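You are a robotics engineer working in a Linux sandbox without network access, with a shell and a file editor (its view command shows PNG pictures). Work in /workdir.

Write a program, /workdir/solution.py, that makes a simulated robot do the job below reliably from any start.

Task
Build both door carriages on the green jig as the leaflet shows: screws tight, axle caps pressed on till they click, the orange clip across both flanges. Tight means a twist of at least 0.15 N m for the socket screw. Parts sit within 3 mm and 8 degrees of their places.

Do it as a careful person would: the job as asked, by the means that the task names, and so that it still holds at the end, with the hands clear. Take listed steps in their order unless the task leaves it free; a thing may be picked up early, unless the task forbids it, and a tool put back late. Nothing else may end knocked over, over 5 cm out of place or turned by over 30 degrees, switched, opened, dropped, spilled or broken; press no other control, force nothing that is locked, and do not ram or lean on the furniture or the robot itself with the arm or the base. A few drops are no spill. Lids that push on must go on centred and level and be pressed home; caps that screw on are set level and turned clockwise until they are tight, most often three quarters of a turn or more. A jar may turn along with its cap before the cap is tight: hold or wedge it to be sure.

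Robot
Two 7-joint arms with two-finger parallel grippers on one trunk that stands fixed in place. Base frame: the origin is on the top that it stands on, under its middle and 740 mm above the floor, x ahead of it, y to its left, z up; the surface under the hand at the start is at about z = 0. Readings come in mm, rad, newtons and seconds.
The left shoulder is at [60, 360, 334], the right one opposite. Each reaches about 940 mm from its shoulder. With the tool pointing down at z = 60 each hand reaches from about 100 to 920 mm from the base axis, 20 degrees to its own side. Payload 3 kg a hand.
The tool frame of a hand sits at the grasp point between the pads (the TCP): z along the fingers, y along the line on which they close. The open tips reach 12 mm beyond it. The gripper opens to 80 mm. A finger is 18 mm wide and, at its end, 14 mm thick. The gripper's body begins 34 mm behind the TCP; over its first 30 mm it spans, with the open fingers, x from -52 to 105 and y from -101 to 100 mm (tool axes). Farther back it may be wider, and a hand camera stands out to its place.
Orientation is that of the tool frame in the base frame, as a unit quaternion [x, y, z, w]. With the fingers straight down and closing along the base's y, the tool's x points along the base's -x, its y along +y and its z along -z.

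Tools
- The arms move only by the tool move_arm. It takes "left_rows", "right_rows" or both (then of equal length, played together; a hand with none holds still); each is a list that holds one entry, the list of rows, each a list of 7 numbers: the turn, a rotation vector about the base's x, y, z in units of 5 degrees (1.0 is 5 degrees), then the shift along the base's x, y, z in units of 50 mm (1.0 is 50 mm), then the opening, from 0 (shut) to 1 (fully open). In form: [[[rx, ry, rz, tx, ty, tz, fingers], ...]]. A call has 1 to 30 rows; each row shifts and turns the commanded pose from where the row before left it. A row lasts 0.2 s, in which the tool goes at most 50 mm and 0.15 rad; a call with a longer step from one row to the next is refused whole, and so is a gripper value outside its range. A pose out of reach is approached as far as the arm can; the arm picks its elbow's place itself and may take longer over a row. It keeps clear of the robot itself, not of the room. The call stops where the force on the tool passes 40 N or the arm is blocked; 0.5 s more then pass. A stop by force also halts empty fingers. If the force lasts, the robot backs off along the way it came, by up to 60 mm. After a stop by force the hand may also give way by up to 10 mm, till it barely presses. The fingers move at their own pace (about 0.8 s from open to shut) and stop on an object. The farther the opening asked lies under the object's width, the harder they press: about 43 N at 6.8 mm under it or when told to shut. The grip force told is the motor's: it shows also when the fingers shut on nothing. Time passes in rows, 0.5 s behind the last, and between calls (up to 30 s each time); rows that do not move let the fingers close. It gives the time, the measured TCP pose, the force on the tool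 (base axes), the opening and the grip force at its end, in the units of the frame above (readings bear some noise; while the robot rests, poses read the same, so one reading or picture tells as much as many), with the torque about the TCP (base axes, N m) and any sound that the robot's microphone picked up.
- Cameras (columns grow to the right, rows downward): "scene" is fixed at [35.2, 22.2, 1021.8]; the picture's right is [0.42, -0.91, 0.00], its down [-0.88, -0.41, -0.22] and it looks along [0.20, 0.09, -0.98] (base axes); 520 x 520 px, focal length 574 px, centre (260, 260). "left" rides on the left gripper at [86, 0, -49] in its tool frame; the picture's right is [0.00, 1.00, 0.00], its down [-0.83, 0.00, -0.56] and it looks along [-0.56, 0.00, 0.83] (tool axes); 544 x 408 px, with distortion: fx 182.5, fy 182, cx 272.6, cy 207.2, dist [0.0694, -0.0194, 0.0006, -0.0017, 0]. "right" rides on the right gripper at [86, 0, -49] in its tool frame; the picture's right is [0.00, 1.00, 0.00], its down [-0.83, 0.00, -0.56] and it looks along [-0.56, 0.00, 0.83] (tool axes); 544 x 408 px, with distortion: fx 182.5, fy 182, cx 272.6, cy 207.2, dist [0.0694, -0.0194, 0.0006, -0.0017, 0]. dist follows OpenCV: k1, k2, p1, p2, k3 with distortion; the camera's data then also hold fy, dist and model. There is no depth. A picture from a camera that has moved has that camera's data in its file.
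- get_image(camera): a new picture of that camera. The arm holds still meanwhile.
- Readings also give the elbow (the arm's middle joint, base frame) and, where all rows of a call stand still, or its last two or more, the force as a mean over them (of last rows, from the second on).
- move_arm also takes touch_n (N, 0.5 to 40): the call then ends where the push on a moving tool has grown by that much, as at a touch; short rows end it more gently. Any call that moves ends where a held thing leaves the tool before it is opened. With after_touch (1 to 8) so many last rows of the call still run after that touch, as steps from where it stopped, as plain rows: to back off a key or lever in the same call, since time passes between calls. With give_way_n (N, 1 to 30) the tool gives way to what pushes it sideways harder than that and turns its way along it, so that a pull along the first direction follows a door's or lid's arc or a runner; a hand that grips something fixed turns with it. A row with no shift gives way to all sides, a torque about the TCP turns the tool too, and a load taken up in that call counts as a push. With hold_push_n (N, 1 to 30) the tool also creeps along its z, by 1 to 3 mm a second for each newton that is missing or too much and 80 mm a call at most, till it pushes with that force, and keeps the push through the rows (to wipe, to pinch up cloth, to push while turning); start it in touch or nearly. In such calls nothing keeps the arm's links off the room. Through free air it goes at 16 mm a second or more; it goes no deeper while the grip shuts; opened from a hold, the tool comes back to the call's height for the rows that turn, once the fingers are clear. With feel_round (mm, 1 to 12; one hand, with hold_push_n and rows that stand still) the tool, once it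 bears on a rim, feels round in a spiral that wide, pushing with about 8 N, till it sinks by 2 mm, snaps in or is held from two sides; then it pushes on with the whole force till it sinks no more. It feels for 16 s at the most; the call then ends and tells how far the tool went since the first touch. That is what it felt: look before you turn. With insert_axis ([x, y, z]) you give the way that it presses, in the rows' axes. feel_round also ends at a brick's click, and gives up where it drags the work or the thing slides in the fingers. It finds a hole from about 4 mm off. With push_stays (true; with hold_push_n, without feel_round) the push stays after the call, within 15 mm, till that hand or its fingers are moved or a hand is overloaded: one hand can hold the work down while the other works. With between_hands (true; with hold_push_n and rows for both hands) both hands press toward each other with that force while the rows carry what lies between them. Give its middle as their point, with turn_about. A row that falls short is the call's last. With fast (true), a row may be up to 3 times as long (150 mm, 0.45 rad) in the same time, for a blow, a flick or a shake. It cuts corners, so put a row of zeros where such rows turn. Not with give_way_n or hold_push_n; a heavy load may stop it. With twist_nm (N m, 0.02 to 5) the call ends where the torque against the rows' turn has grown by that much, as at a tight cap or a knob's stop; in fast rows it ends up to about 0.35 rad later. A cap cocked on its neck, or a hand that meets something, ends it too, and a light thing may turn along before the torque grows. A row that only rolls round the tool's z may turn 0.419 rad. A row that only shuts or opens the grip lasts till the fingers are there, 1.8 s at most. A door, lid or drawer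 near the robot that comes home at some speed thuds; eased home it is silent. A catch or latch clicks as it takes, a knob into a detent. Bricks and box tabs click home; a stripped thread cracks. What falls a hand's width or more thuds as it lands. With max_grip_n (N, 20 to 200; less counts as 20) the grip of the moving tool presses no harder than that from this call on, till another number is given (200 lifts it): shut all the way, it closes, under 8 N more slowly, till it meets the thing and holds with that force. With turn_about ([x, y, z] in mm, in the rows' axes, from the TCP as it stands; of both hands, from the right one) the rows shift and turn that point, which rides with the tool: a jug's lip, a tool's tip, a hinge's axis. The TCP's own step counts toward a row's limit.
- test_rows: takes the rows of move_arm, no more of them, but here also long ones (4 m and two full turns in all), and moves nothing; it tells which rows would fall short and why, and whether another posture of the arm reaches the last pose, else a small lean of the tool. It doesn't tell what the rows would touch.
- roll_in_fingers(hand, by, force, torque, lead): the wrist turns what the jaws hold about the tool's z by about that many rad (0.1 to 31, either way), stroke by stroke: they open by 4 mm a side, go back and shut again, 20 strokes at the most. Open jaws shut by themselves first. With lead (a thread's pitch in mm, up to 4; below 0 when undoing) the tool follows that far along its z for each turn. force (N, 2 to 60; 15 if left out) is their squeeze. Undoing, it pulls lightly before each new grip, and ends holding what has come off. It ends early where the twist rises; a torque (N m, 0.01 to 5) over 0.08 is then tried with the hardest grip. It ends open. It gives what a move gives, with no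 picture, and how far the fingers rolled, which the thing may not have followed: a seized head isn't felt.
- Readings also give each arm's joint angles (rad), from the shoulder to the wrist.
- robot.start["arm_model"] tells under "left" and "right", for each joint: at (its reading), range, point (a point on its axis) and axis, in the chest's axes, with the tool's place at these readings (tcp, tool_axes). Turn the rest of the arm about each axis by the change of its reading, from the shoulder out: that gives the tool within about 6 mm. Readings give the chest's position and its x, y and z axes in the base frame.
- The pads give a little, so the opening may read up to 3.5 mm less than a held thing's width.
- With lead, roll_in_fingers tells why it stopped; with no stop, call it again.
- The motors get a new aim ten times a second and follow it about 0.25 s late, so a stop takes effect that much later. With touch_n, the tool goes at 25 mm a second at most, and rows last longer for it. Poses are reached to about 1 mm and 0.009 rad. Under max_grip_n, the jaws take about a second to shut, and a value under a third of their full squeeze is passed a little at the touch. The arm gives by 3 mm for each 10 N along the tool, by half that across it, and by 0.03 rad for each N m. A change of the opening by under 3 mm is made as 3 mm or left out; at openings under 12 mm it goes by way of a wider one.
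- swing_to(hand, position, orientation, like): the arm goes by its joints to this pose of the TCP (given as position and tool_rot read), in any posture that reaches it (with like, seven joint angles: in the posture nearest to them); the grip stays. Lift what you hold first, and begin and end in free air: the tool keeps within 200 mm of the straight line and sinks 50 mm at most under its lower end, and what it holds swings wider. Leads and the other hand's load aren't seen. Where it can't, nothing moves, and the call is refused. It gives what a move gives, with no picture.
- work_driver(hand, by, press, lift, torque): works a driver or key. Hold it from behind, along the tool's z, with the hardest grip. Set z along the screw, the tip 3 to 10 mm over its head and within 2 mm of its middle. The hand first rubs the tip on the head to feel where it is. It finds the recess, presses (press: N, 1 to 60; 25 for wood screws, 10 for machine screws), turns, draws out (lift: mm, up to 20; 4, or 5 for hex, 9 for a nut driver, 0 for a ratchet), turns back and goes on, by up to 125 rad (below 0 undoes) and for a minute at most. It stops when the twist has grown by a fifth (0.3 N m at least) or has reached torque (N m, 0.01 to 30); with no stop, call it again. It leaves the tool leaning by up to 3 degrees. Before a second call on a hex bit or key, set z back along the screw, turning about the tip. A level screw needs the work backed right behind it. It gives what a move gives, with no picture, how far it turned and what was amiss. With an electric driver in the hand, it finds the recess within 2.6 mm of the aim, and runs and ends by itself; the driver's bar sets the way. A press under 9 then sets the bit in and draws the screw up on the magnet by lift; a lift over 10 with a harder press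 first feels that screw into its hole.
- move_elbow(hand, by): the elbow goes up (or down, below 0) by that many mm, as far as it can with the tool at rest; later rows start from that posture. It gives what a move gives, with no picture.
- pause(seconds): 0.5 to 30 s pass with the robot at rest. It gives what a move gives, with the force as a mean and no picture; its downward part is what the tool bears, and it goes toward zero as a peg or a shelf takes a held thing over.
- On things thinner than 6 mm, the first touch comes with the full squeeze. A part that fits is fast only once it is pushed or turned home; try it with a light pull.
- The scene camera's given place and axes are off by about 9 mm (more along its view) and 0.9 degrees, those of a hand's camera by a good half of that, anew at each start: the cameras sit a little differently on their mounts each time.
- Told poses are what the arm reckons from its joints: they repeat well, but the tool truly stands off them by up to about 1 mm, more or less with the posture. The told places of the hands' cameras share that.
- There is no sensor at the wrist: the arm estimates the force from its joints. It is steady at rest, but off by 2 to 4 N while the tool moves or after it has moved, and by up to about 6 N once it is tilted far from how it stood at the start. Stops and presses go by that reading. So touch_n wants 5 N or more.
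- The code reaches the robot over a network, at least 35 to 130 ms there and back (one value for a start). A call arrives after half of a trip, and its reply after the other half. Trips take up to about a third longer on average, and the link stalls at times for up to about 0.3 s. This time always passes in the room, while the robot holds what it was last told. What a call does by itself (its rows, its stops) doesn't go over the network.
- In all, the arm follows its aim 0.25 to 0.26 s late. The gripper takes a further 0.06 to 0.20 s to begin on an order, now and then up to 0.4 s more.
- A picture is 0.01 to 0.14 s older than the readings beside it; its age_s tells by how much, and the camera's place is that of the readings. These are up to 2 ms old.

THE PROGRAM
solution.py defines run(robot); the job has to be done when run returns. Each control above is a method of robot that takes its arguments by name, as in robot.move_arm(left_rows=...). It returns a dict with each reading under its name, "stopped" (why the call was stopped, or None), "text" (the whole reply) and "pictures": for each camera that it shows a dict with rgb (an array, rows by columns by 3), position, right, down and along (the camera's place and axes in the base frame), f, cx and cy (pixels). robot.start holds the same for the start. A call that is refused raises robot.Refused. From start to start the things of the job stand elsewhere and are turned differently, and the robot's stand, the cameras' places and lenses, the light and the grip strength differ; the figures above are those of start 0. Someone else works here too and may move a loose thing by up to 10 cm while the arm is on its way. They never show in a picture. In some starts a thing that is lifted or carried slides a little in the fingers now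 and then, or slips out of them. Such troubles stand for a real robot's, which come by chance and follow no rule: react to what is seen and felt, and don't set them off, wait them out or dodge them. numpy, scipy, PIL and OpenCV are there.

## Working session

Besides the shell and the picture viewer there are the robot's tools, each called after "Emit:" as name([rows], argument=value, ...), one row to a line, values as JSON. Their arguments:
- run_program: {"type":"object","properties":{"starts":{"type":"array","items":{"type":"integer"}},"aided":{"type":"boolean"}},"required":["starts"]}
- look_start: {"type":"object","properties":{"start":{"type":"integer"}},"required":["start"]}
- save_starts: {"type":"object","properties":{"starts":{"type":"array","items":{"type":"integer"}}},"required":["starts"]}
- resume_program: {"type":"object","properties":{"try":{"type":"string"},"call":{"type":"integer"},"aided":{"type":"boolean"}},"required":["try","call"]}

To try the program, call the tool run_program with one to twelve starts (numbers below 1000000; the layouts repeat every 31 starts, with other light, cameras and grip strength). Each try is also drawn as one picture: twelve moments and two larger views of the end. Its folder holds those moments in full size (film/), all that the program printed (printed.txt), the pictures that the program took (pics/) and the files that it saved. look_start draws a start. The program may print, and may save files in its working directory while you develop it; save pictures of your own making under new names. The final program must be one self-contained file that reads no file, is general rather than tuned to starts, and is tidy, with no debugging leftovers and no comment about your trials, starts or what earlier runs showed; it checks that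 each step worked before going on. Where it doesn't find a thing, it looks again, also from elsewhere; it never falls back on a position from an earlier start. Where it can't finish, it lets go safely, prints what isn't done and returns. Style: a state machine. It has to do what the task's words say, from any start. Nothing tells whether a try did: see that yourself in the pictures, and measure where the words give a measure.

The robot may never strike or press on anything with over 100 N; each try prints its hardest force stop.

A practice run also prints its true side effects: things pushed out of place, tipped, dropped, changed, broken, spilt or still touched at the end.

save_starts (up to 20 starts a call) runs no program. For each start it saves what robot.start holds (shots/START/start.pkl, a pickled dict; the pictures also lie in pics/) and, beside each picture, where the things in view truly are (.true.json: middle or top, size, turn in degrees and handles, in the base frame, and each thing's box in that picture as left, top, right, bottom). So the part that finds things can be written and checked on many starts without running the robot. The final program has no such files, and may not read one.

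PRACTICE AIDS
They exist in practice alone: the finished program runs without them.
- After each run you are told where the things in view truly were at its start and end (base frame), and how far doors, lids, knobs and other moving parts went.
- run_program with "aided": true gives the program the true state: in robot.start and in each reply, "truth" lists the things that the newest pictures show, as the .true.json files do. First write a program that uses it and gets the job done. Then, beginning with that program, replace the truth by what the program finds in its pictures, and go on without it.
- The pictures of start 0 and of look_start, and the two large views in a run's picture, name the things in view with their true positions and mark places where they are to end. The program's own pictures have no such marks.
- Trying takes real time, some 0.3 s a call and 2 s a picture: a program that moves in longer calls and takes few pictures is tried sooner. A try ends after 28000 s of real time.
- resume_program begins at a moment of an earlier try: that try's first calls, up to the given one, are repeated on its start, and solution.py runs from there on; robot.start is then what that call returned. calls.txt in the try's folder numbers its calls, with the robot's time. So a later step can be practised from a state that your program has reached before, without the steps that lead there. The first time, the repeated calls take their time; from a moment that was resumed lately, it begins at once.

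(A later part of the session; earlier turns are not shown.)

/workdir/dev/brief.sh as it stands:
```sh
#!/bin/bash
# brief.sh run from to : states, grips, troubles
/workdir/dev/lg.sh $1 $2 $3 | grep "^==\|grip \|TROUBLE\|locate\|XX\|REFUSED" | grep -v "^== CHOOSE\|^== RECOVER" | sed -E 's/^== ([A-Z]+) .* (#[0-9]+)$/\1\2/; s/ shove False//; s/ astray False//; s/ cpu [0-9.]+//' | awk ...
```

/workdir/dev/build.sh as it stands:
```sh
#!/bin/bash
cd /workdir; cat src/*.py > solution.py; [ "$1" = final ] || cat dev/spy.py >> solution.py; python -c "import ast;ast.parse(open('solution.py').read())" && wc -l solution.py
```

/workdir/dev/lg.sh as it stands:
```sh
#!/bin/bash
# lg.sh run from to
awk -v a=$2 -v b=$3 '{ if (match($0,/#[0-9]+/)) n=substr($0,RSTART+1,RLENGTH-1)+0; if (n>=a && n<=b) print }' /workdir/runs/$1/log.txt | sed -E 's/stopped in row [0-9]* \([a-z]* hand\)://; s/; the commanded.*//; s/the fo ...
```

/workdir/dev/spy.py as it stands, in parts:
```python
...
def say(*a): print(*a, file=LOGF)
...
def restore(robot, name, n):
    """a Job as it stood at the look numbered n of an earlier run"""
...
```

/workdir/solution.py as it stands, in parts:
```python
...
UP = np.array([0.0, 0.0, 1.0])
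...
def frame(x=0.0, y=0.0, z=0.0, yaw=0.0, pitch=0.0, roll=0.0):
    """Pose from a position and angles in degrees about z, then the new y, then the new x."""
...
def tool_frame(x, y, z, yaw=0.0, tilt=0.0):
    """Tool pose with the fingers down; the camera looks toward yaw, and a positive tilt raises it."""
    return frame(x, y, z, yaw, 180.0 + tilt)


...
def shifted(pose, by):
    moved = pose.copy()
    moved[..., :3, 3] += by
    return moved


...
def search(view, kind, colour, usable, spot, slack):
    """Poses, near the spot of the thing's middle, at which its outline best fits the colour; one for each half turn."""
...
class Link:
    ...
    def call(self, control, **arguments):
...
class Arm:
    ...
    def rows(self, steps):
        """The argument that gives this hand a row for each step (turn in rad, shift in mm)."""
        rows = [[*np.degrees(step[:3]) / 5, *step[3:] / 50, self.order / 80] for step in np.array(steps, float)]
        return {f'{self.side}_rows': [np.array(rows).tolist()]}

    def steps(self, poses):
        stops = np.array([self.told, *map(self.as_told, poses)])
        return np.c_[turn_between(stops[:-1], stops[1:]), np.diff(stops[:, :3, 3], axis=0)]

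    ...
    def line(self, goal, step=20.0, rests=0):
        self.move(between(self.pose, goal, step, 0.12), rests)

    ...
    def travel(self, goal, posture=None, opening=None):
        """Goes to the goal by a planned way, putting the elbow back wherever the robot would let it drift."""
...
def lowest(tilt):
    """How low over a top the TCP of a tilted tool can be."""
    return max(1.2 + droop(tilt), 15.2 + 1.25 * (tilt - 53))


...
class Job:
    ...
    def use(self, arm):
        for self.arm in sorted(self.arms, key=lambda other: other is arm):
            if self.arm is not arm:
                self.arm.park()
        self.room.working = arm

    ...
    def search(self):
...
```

```bash
cd /workdir; cat > tmp/ends.py <<'EOF'
import sys,glob,cv2,numpy as np
ims=[]
for d in sys.argv[1:]:
    f=sorted(glob.glob(d+'/film/*.png'))[-1]; im=cv2.imread(f); hsv=cv2.cvtColor(im,cv2.COLOR_BGR2HSV)
    m=((hsv[...,0]>45)&(hsv[...,0]<95)&(hsv[...,1]>60)&(hsv[...,2]>30)).astype(np.uint8); m=cv2.morphologyEx(m,cv2.MORPH_CLOSE,np.ones((9,9)))
    o=((hsv[...,0]>100)&(hsv[...,0]<125)&(hsv[...,1]>110)&(hsv[...,2]>70)).astype(np.uint8)
    n,l,st,c=cv2.connectedComponentsWithStats(m); k=1+np.argmax([st[i,4]*(1+5*(cv2.dilate((l==i).astype(np.uint8),np.ones((15,15)))&o).any()) for i in range(1,n)])
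    x,y=st[k,0]+st[k,2]/2,st[k,1]+st[k,3]/2; z=2.2
    t=cv2.warpAffine(im,np.array([[z,0,210-x*z],[0,z,150-y*z]]),(420,300),flags=cv2.INTER_CUBIC); cv2.putText(t,d.split('/')[-1],(4,16),0,0.5,(0,255,255),1); ims.append(t)
while len(ims)%3: ims.append(0*ims[0])
cv2.imwrite('/workdir/tmp/a.png',np.vstack([np.hstack(ims[i:i+3]) for i in range(0,len(ims),3)]))
EOF
python tmp/ends.py runs/052_start2[1-57-9] runs/052_start30; dev/build.sh; awk '{print $4}' runs/052_start26/calls.txt | uniq -c | awk '$1>8' | head -20; grep -n "test_rows" runs/052_start26/calls.txt | awk -F: 'NR>1 && $1!=p+1 && c>8 {print s, c} {if($1!=p+1){s=$1;c=0}; c++; p=$1}' | head
```

```text
2587 solution.py
     38 test_rows
    105 move_arm
    101 move_arm
     32 test_rows
     70 test_rows
     84 test_rows
     84 test_rows
     88 test_rows
     58 test_rows
     36 test_rows
     70 test_rows
     86 test_rows
     42 test_rows
     86 test_rows
     36 test_rows
     36 test_rows
     84 test_rows
     36 test_rows
     76 test_rows
     84 test_rows
52 38
679 32
722 70
798 84
888 84
978 88
1072 58
1136 36
1178 70
1254 86
```

View /workdir/tmp/a.png

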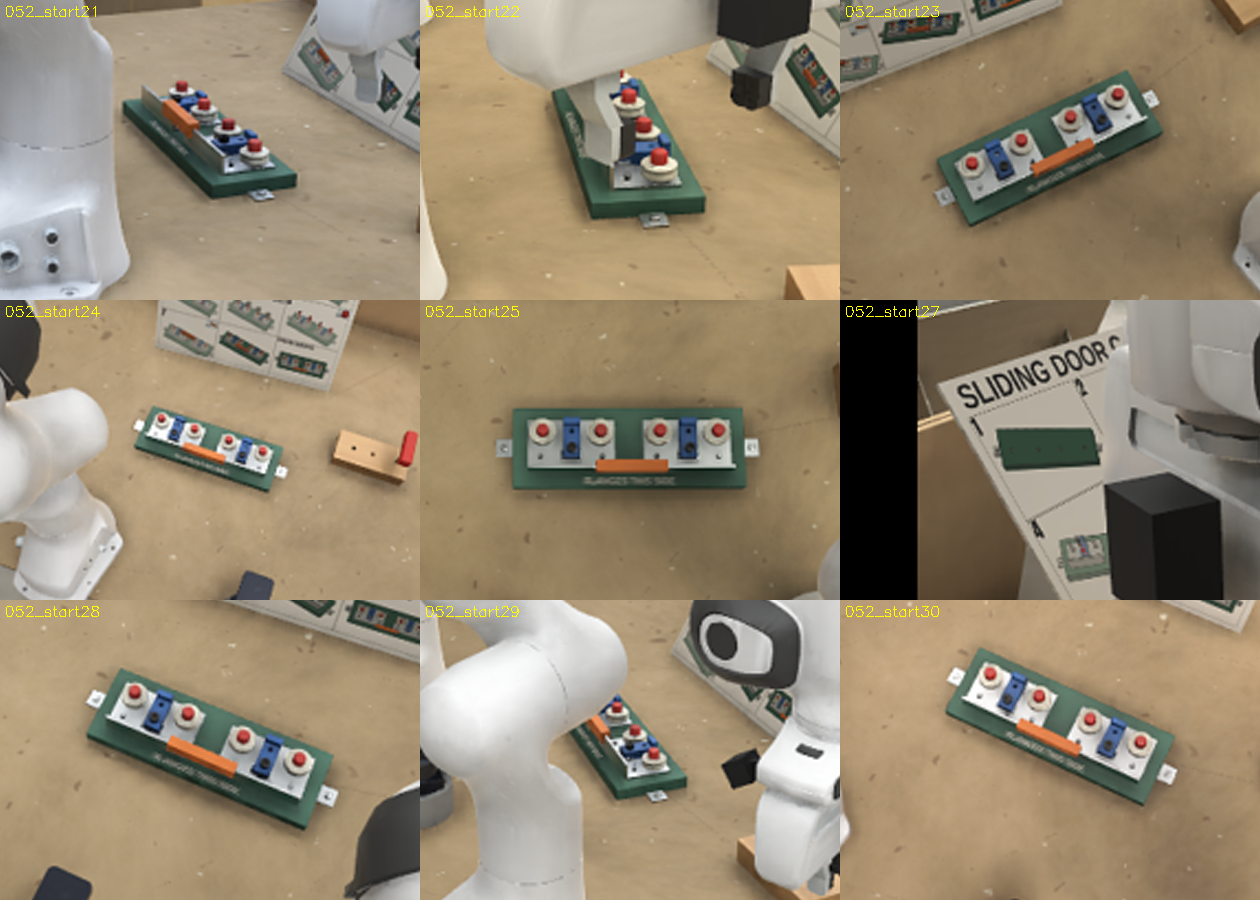

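Emit:
run_program(starts=[26,57], aided=true)

```text
start 26: the program ran to its end; ended at 1565 s after 2263 calls; force stops 1, the hardest at 40 N; side effects: none; picture: runs/053_start26/film.png
truly, at the start (base frame, mm): roller bracket middle [410.0, 195.0, 13.0], turned -165.0 degrees; anti-jump block middle [419.0, -59.0, 11.0], turned -120.0 degrees; door wheel middle [472.0, 419.0, 6.0], turned -108.0 degrees; roller bracket middle [317.0, 384.0, 13.0], turned 54.0 degrees; anti-jump block middle [339.0, -214.0, 11.0], turned -10.0 degrees; door wheel middle [468.0, 333.0, 6.0], turned -37.0 degrees; door wheel middle [344.0, 568.0, 6.0], turned -104.0 degrees; pair clip middle [81.0, 11.0, 9.0], turned 74.0 degrees; socket screw middle [293.0, -58.0, 24.0], turned -86.0 degrees; axle cap middle [131.0, 10.0, 6.0], turned 134.0 degrees; axle cap middle [270.0, -172.0, 6.0], turned -26.0 degrees; axle cap middle [173.0, -311.0, 6.0], turned 84.0 degrees; axle cap middle [143.0, -67.0, 6.0], turned 92.0 degrees; leaflet middle [592.0, 6.0, 133.0], turned -91.0 degrees; leaflet middle [881.0, 30.0, 133.0], turned 90.0 degrees
truly, at the end (base frame, mm): roller bracket middle [267.0, 105.0, 31.0], turned -90.0 degrees; anti-jump block middle [274.0, 105.0, 33.0], turned -90.0 degrees; door wheel middle [282.0, 142.0, 30.0], turned 92.0 degrees; door wheel middle [282.0, -81.0, 30.0], turned -123.0 degrees; roller bracket middle [266.0, -45.0, 31.0], turned -89.0 degrees; anti-jump block middle [274.0, -45.0, 33.0], turned -89.0 degrees; door wheel middle [282.0, -7.0, 30.0], turned -81.0 degrees; door wheel middle [282.0, 68.0, 30.0], turned 133.0 degrees; pair clip middle [81.0, 11.0, 9.0], turned 74.0 degrees; socket screw middle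 [260.0, 105.0, 31.0], turned 94.0 degrees; axle cap middle [282.0, 68.0, 43.0], turned -139.0 degrees; axle cap middle [282.0, 142.0, 43.0], turned 6.0 degrees; socket screw middle [260.0, -45.0, 31.0], turned -31.0 degrees; axle cap middle [173.0, -311.0, 6.0], turned 84.0 degrees; axle cap middle [282.0, -7.0, 43.0], turned 3.0 degrees; hex key middle [275.0, -436.0, 54.0], turned -79.0 degrees
Not done: cap on the right axle of the right bracket, clip (no way to take a cap).
clock 1565 real 3496 cpu 207 calls 2263 stage 5 search 2 inspect 21 shove 0 approach 23
#114 APPROACH bracket: the cap is not where it was
#257 CARRY screw: the part left the fingers
#646 CARRY wheel: the part left the fingers
#780 CHOOSE cap: no way to take a cap
#868 CHOOSE cap: no way to take a cap
#956 CHOOSE cap: no way to take a cap
#1048 CHOOSE cap: no way to take a cap
#1140 CHOOSE cap: no way to take a cap

start 57: the program ran to its end; ended at 1374 s after 1930 calls; force stops 1, the hardest at 40 N; side effects: none; picture: runs/053_start57/film.png
truly, at the start (base frame, mm): roller bracket middle [410.0, 195.0, 13.0], turned -165.0 degrees; anti-jump block middle [419.0, -59.0, 11.0], turned -120.0 degrees; door wheel middle [472.0, 419.0, 6.0], turned -108.0 degrees; roller bracket middle [316.0, 384.0, 13.0], turned 54.0 degrees; anti-jump block middle [339.0, -214.0, 11.0], turned -10.0 degrees; door wheel middle [468.0, 333.0, 6.0], turned -37.0 degrees; door wheel middle [344.0, 568.0, 6.0], turned -104.0 degrees; pair clip middle [81.0, 11.0, 9.0], turned 74.0 degrees; socket screw middle [293.0, -58.0, 24.0], turned -86.0 degrees; axle cap middle [131.0, 10.0, 6.0], turned 134.0 degrees; axle cap middle [270.0, -172.0, 6.0], turned -26.0 degrees; socket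 screw middle [368.0, -443.0, 5.0], turned -74.0 degrees; axle cap middle [173.0, -311.0, 6.0], turned 84.0 degrees; axle cap middle [143.0, -67.0, 6.0], turned 92.0 degrees; leaflet middle [592.0, 6.0, 133.0], turned -91.0 degrees; hex key middle [275.0, -435.0, 54.0], turned -79.0 degrees
truly, at the end (base frame, mm): roller bracket middle [267.0, 105.0, 31.0], turned -90.0 degrees; anti-jump block middle [274.0, 105.0, 33.0], turned -90.0 degrees; door wheel middle [282.0, -83.0, 30.0], turned 126.0 degrees; door wheel middle [282.0, -8.0, 30.0], turned -35.0 degrees; roller bracket middle [266.0, -45.0, 31.0], turned -90.0 degrees; anti-jump block middle [274.0, -45.0, 33.0], turned -91.0 degrees; door wheel middle [282.0, 68.0, 30.0], turned -74.0 degrees; door wheel middle [282.0, 142.0, 30.0], turned -137.0 degrees; pair clip middle [81.0, 11.0, 9.0], turned 74.0 degrees; socket screw middle [260.0, 105.0, 31.0], turned -36.0 degrees; axle cap middle [282.0, 142.0, 43.0], turned 103.0 degrees; axle cap middle [282.0, -8.0, 43.0], turned -12.0 degrees; socket screw middle [260.0, -45.0, 31.0], turned -40.0 degrees; axle cap middle [173.0, -311.0, 6.0], turned 84.0 degrees; axle cap middle [282.0, 68.0, 43.0], turned 47.0 degrees; hex key middle [275.0, -435.0, 54.0], turned -79.0 degrees
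Not done: cap on the right axle of the right bracket, clip (no way to take a cap).
clock 1374 real 2999 cpu 197 calls 1930 stage 4 search 2 inspect 20 shove 0 approach 21
#508 CARRY wheel: the part left the fingers
#580 CARRY wheel: the part left the fingers
#740 CHOOSE cap: no way to take a cap
#816 CHOOSE cap: no way to take a cap
#902 CHOOSE cap: no way to take a cap
#976 CHOOSE cap: no way to take a cap
#1062 CHOOSE cap: no way to take a cap
#1102 CHOOSE cap: no way to take a cap
```

```bash
cd /workdir; dev/brief.sh 053_start57 0 150 | cut -c1-200; grep "test" runs/053_start57/log.txt | awk '{n=substr($1,2)+0} n>50 && n<92' | sed -E 's/short by [0-9.]+ mm and [0-9.]+ rad//; s/^ +#[0-9]+ //' | cut -c1-330 | sort | uniq -c | sort -rn | head -20; dev/lg.sh 053_start57 690 712 | cut -c1-150 | head -30
```

```text
SURVEY#0 
 grip cap [130.6,9.2,5.1] left direct=False yaw 60 tilt 45 at [1.4,2.4,16.5] w 16 op 31.0 cost 11.8
APPROACH#81 PICK#85 STAGE#90 
 grip screw [293.3,-57.3,23] right direct=False yaw 93 tilt 45 at [24.4,0,16.5] w 13 op 28.0 cost 8.0
APPROACH#96 PICK#105 STAGE#112 
 grip wheel [125.7,451.1,5.8] left direct=False yaw 60 tilt 56 at [1.7,2.9,19] w 34 op 42.0 cost 19.6
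APPROACH#119 PICK#126 STAGE#133 
 grip bracket [409.5,195.4,13] left direct=True yaw -165 tilt 0 at [0,-31.5,20.5] w 4 op 19.0 cost 1.1
APPROACH#142 PICK#147 
     24 test right hand would fall short: row 1, 2 (row 1: the arm would meet the robot's body; ; no clear posture reaches the last pose from here)
      4 test right hand would fall short: row 1, 2 (row 1: the arm would meet the robot's body; ; no clear posture reaches the last pose from here; it does with the tool turned by [-0.506, 0.14, 0.0] rad about the base axes)
      2 test every row is in reach
      1 test left hand would fall short: row 1, 2 (row 1: the arm would meet the robot's body; ; no clear posture reaches the last pose from here; it does with the tool turned by [-0.244, 0.07, 0.07] rad about the base axes)
      1 test left hand would fall short: row 1, 2 (row 1: the arm would meet the robot's body; ; no clear posture reaches the last pose from here; it does with the tool turned by [-0.122, 0.227, 0.0] rad about the base axes)
      1 test left hand would fall short: row 1, 2 (row 1: the arm would meet the other arm; ; no clear posture reaches the last pose from here; it does with the tool turned by [-0.244, 0.07, 0.07] rad about the base axes)
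 #690 891.6 r n=7 {'touch_n': 9} at [269.5,-170.8,14.5] F[0.2,0.1,1.2] op 30.8  
 #691 892.8 r n=1  at [269.6,-170.8,14.6] F[0.1,0.1,1.1] op 14.8  
 #692 look r [112]
 refit cap ['GRIPPED'] moved [0,0.3,0] turn [0,0,0] sup 0.54 out 0.91 fill 0.99 -> [269.2,-172.2,5.1] 0.0 TRUE d=[-0.2,0.2,0.9] yaw=-26.0 tilt=0
 #693 894.0 r n=3  at [269.9,-169.1,36.5] F[1.7,-1.1,-0.1] op 14.8  
== CARRY cap on the left axle of the right bracket #693
 #694 897.3 r n=12  at [282.5,-6.5,73] F[2,-0.1,-1.6] op 14.8  
 #695 look r [113]
 refit cap ['STEADY'] moved [0,0,0] turn [0,0,0] sup 0.63 out 0.93 fill 1.00 -> [282.5,-8.1,63.8] 14.7 TRUE d=[0.5,0.1,1.2] yaw=-12.0 tilt=0
 refit cap ['SLID'] moved [0,0,0.1] turn [0,0,0] sup 0.63 out 0.93 fill 1.00 -> [282.5,-8.1,63.9] 14.7 TRUE d=[0.5,0.1,1.1] yaw=-12.0 tilt=0
 refit bracket ['SETTLED'] moved [0.2,-0.2,0] turn [0,0,0.3] sup 0.61 out 0.71 fill 0.82 -> [266.7,-45.7,31] -90.1 TRUE d=[0.3,0.7,0] yaw=-90.0 tilt=0
 #696 898.4 r n=2  at [283.3,-8.3,62.2] F[0.9,-0.1,0.5] op 14.8  
 #697 899.4 r n=2  at [282.7,-7,62.8] F[1.6,0.5,0.2] op 14.8  
== FIT cap on the left axle of the right bracket #697
 #698 look r [114]
 refit cap ['STEADY'] moved [0,0,0] turn [0,0,0] sup 0.64 out 0.91 fill 1.00 -> [282.6,-8.2,53.7] 15.2 TRUE d=[0.4,0.2,0.3] yaw=-11.0 tilt=0
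 refit cap ['SLID'] moved [0,0,0.1] turn [0,0,0] sup 0.64 out 0.92 fill 1.00 -> [282.6,-8.2,53.8] 15.2 TRUE d=[0.4,0.2,0.2] yaw=-11.0 tilt=0
 refit bracket ['SETTLED'] moved [0,0,0] turn [0,0,0.1] sup 0.62 out 0.74 fill 0.82 -> [266.7,-45.7,31] -90.0 TRUE d=[0.3,0.7,0] yaw=-90.0 tilt=0
 #699 900.4 r n=2  at [281.9,-7.2,62.7] F[1,0.1,1.4] op 14.8  
 #700 901.4 r n=2  at [282.8,-7.1,62.6] F[1.7,-0.8,1.1] op 14.8  
 #701 902.4 r n=2  at [282.3,-7.4,62.6] F[1.5,-0.6,-0.6] op 14.8  
 #702 904.1 r n=6 {'touch_n': 7.0} at [282.1,-7.3,52.1] F[1.1,0.1,0.7] op 14.8  
 #703 906.3 r n=3 {'hold_push_n': 25,'feel_round': 4} at [282.1,-7.4,51] F[2.1,-2.1,0.3] op 14.8  ['the right tool went since the first touch: [-0.3,-
 #704 907.8 r n=1  at [282,-7.5,51] F[3.1,-2.3,-0.3] op 22.8  
 #705 909.5 r n=6  at [282.1,-3.2,91.2] F[1.2,-1.7,0] op 22.8  
== CHECK cap on the left axle of the right bracket #705
 #706 look r [115]
 refit cap ['SETTLED'] moved [-0.2,-0.9,0] turn [0,0,0] sup 0.66 out 0.87 fill 1.00 -> [282,-9.6,42.1] -90.0 TRUE d=[0,1.6,0.9] yaw=-12.0 tilt=0
== CHOOSE cap on the left axle of the right bracket #706
 #707 test right hand would fall short: row 2 (row 2: the arm would meet the robot's body; short by 29.0 mm and 0.0 rad; no clear posture reaches the 
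```

```bash
cd /workdir; cat > tmp/x7.py <<'EOF'

# ---- experiment: what the robot allows near its base
import re
def _run(robot):
    j = restore(robot, '053_start57', 706); sh = j.arms[0].chain.shoulder; out = []
    j.arms[0].line(shifted(j.arms[0].pose, 60 * UP))
    for arm, tilts, flip in ((j.arms[0], (34, 45, 56), 0), (j.arms[0], (0, -20), 180), (j.arms[1], (0, -20), 180), (j.arms[1], (34, 45, 56), 0)):
        j.use(arm)
        for beta in (23, 60, -30):
            u = frame(yaw=beta)[:3, 0]; c = sh * [1, 1, 0]
            for tilt in tilts:
                for off in (0, 40, -40):
                    P = lambda r, z: tool_frame(*(c + r * u + z * UP), beta + off + flip, tilt)
                    try:
                        if off == 0: arm.travel(P(250, 170), opening=24)
                    except Trouble as e: say('XX', e); break
                    z = lowest(tilt); poses = [P(250, 170), P(250, z), P(70, z)]
                    t = j.link.call('test_rows', **arm.rows(arm.steps(poses)))['text']
                    m = re.search(r'row ([0-9, ]+) \(row (\d): ([^;]*); short by ([0-9.]+)', t)
                    out.append(dict(side=arm.side, beta=beta, tilt=tilt, off=off, text=t, poses=poses, joints=[a.joints for a in j.arms]))
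                    print(arm.side[0], beta, tilt, off, m and (m.group(2), m.group(3)[-12:], 70 + float(m.group(4))))
    pickle.dump(out, open('probe.pkl', 'wb'))
EOF
dev/build.sh; cat tmp/x7.py >> solution.py
```

```text
2587 solution.py
```

Emit:
resume_program(try="053_start57", call=706, aided=true)

```text
start 57: the program ran to its end; ended at 987 s after 96 calls; force stops 1, the hardest at 40 N; side effects: none; picture: runs/054_start57/film.png
truly, at the start (base frame, mm): roller bracket middle [410.0, 195.0, 13.0], turned -165.0 degrees; anti-jump block middle [419.0, -59.0, 11.0], turned -120.0 degrees; door wheel middle [472.0, 419.0, 6.0], turned -108.0 degrees; roller bracket middle [316.0, 384.0, 13.0], turned 54.0 degrees; anti-jump block middle [339.0, -214.0, 11.0], turned -10.0 degrees; door wheel middle [468.0, 333.0, 6.0], turned -37.0 degrees; door wheel middle [344.0, 568.0, 6.0], turned -104.0 degrees; pair clip middle [81.0, 11.0, 9.0], turned 74.0 degrees; socket screw middle [293.0, -58.0, 24.0], turned -86.0 degrees; axle cap middle [131.0, 10.0, 6.0], turned 134.0 degrees; axle cap middle [270.0, -172.0, 6.0], turned -26.0 degrees; socket screw middle [368.0, -443.0, 5.0], turned -74.0 degrees; axle cap middle [173.0, -311.0, 6.0], turned 84.0 degrees; axle cap middle [143.0, -67.0, 6.0], turned 92.0 degrees; leaflet middle [592.0, 6.0, 133.0], turned -91.0 degrees; hex key middle [275.0, -435.0, 54.0], turned -79.0 degrees
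truly, at the end (base frame, mm): roller bracket middle [267.0, 105.0, 31.0], turned -90.0 degrees; door wheel middle [282.0, -8.0, 30.0], turned -35.0 degrees; roller bracket middle [266.0, -45.0, 31.0], turned -90.0 degrees; door wheel middle [282.0, 68.0, 30.0], turned -74.0 degrees; door wheel middle [282.0, 142.0, 30.0], turned -137.0 degrees; pair clip middle [81.0, 11.0, 9.0], turned 74.0 degrees; axle cap middle [173.0, -311.0, 6.0], turned 84.0 degrees; hex key middle [275.0, -435.0, 54.0], turned -79.0 degrees; screw holder middle [266.0, -386.0, 16.0], turned -79.0 degrees; leaflet middle [592.0, 6.0, 133.0], turned -91.0 degrees
45 0 ('3', "robot's body", 137.0)
r 23 45 40 ('3', "robot's body", 136.0)
r 23 45 -40 ('3', "robot's body", 136.0)
r 23 56 0 ('3', "robot's body", 116.0)
r 23 56 40 ('3', "robot's body", 121.0)
r 23 56 -40 ('3', "robot's body", 121.0)
r 60 34 0 ('3', "robot's body", 157.0)
r 60 34 40 ('3', "robot's body", 150.0)
r 60 34 -40 ('3', "robot's body", 149.0)
r 60 45 0 ('3', "robot's body", 137.0)
r 60 45 40 ('3', "robot's body", 137.0)
r 60 45 -40 ('3', "robot's body", 136.0)
r 60 56 0 ('3', "robot's body", 118.0)
r 60 56 40 ('3', "robot's body", 122.0)
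r 60 56 -40 ('3', "robot's body", 122.0)
r -30 34 0 ('3', "robot's body", 150.0)
r -30 34 40 ('3', 'he shoulder)', 154.0)
r -30 34 -40 ('3', "robot's body", 145.0)
r -30 45 0 ('3', "robot's body", 132.0)
r -30 45 40 ('3', "robot's body", 129.0)
r -30 45 -40 ('3', "robot's body", 132.0)
r -30 56 0 ('3', "robot's body", 112.0)
r -30 56 40 ('3', "robot's body", 116.0)
r -30 56 -40 ('3', "robot's body", 116.0)
r 23 -20 0 ('3', 'he shoulder)', 184.0)
r 23 -20 40 ('3', "robot's body", 178.0)
r 23 -20 -40 ('3', 'he shoulder)', 167.0)
r 60 -20 0 ('3', "robot's body", 191.0)
r 60 -20 40 ('3', "robot's body", 178.0)
r 60 -20 -40 ('3', 'he shoulder)', 167.0)
r -30 -20 0 ('3', 'he shoulder)', 202.0)
r -30 -20 40 ('3', "robot's body", 180.0)
r -30 -20 -40 ('3', 'he shoulder)', 167.0)
l 23 -20 0 ('3', 'he other arm', 139.0)
l 23 -20 40 ('3', "robot's body", 142.0)
l 23 -20 -40 ('3', "robot's body", 146.0)
l 60 0 0 ('3', "robot's body", 157.0)
l 60 0 40 ('3', "robot's body", 156.0)
l 60 0 -40 ('3', "robot's body", 173.0)
l 60 -20 0 ('3', "robot's body", 139.0)
l 60 -20 40 ('3', "robot's body", 140.0)
l 60 -20 -40 ('3', "robot's body", 140.0)
l 23 34 0 ('3', "robot's body", 157.0)
l 23 34 40 ('3', "robot's body", 149.0)
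l 23 34 -40 ('3', 'he other arm', 160.0)
l 23 45 0 ('3', "robot's body", 137.0)
l 23 45 40 ('3', "robot's body", 137.0)
l 23 45 -40 ('3', "robot's body", 137.0)
l 23 56 0 ('3', "robot's body", 119.0)
l 23 56 40 ('3', "robot's body", 123.0)
l 23 56 -40 ('2', 'is stretched', 108.0)
l 60 34 0 ('3', "robot's body", 159.0)
l 60 34 40 ('3', "robot's body", 152.0)
l 60 34 -40 ('3', "robot's body", 149.0)
l 60 45 0 ('3', "robot's body", 139.0)
l 60 45 40 ('3', "robot's body", 213.0)
l 60 45 -40 ('3', "robot's body", 138.0)
l 60 56 0 ('3', "robot's body", 118.0)
l 60 56 40 ('2', "robot's body", 153.0)
l 60 56 -40 ('3', "robot's body", 122.0)
clock 987 real 119 cpu 2 calls 801 stage 0 search 0 inspect 0 shove 0 approach 0
```

```bash
cd /workdir; ls runs | tail -3; ls runs/054_start57; diff <(cat src/*.py) tmp/final_v8.py && echo "src == final_v8"; cat > tmp/x8.py <<'EOF'

# ---- experiment: what the robot allows near its base
import re
def _run(robot):
    j = restore(robot, '053_start57', 706); out = []; rng = np.random.default_rng(1)
    j.arms[0].line(shifted(j.arms[0].pose, 60 * UP))
    R, L = j.arms
    for arm, foot, betas, tilts, flip in ((R, R, (80, 50, 23, 0, -25, -50, -80), (40, 60), 0), (L, R, (23, 50, 80), (-25, 5), 180), (L, L, (-50, -23, 0, 25, 50), (40, 60), 0), (R, L, (-23, -50), (-25, 5), 180)):
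        j.use(arm); c = foot.chain.shoulder * [1, 1, 0]
        for beta in betas:
            u = frame(yaw=beta)[:3, 0]
            try: arm.travel(tool_frame(*(c + 250 * u + 170 * UP), beta + flip, np.mean(tilts)), opening=60)
            except Trouble as e: say('XX', e); continue
            for k in range(14):
                tilt, off = rng.uniform(*tilts), rng.uniform(-55, 55)
                P = lambda r, z: tool_frame(*(c + r * u + z * UP), beta + off + flip, tilt)
                z = lowest(tilt) + rng.uniform(0, 4); poses = [P(250, 170), P(250, z), P(70, z)]
                t = j.link.call('test_rows', **arm.rows(arm.steps(poses)))['text']
                out.append(dict(side=arm.side, foot=foot.side, c=c, beta=beta, tilt=tilt, off=off, text=t, poses=poses, joints=[a.joints for a in j.arms]))
    pickle.dump(out, open('probe.pkl', 'wb')); print(len(out))
EOF
dev/build.sh; cat tmp/x8.py >> solution.py
```

```text
053_start26
053_start57
054_start57
calls.txt
film
film.png
log.txt
pics
printed.txt
probe.pkl
rec.pkl
solution.py
src == final_v8
2587 solution.py
```

Emit:
resume_program(try="053_start57", call=706, aided=true)

```text
start 57: the program ran to its end; ended at 993 s after 268 calls; force stops 0; side effects: none; picture: runs/055_start57/film.png
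truly, at the start (base frame, mm): roller bracket middle [410.0, 195.0, 13.0], turned -165.0 degrees; anti-jump block middle [419.0, -59.0, 11.0], turned -120.0 degrees; door wheel middle [472.0, 419.0, 6.0], turned -108.0 degrees; roller bracket middle [316.0, 384.0, 13.0], turned 54.0 degrees; anti-jump block middle [339.0, -214.0, 11.0], turned -10.0 degrees; door wheel middle [468.0, 333.0, 6.0], turned -37.0 degrees; door wheel middle [344.0, 568.0, 6.0], turned -104.0 degrees; pair clip middle [81.0, 11.0, 9.0], turned 74.0 degrees; socket screw middle [293.0, -58.0, 24.0], turned -86.0 degrees; axle cap middle [131.0, 10.0, 6.0], turned 134.0 degrees; axle cap middle [270.0, -172.0, 6.0], turned -26.0 degrees; socket screw middle [368.0, -443.0, 5.0], turned -74.0 degrees; axle cap middle [173.0, -311.0, 6.0], turned 84.0 degrees; axle cap middle [143.0, -67.0, 6.0], turned 92.0 degrees; leaflet middle [592.0, 6.0, 133.0], turned -91.0 degrees; hex key middle [275.0, -435.0, 54.0], turned -79.0 degrees
truly, at the end (base frame, mm): roller bracket middle [267.0, 105.0, 31.0], turned -90.0 degrees; anti-jump block middle [274.0, 105.0, 33.0], turned -90.0 degrees; door wheel middle [282.0, 68.0, 30.0], turned -74.0 degrees; door wheel middle [282.0, 142.0, 30.0], turned -137.0 degrees; pair clip middle [81.0, 11.0, 9.0], turned 74.0 degrees; socket screw middle [260.0, 105.0, 31.0], turned -36.0 degrees; axle cap middle [282.0, 142.0, 43.0], turned 103.0 degrees; leaflet middle [592.0, 6.0, 133.0], turned -91.0 degrees
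238
clock 992 real 245 cpu 1 calls 974 stage 0 search 0 inspect 0 shove 0 approach 0
```

```bash
cd /workdir; ls; ls runs | tail -20; wc -l src/*.py; cat dev/build.sh
```

```text
dev
pics
runs
shots
solution.py
src
start0
tmp
051_start137
051_start138
051_start168
051_start169
051_start199
051_start200
052_start21
052_start22
052_start23
052_start24
052_start25
052_start26
052_start27
052_start28
052_start29
052_start30
053_start26
053_start57
054_start57
055_start57
    97 src/10_head.py
   129 src/20_shapes.py
    36 src/25_things.py
   209 src/30_camera.py
   317 src/40_sight.py
   110 src/50_chain.py
   250 src/55_room.py
   337 src/60_arm.py
   479 src/70_plan.py
   530 src/90_job.py
  2494 total
#!/bin/bash
cd /workdir; cat src/*.py > solution.py; [ "$1" = final ] || cat dev/spy.py >> solution.py; python -c "import ast;ast.parse(open('solution.py').read())" && wc -l solution.py
```

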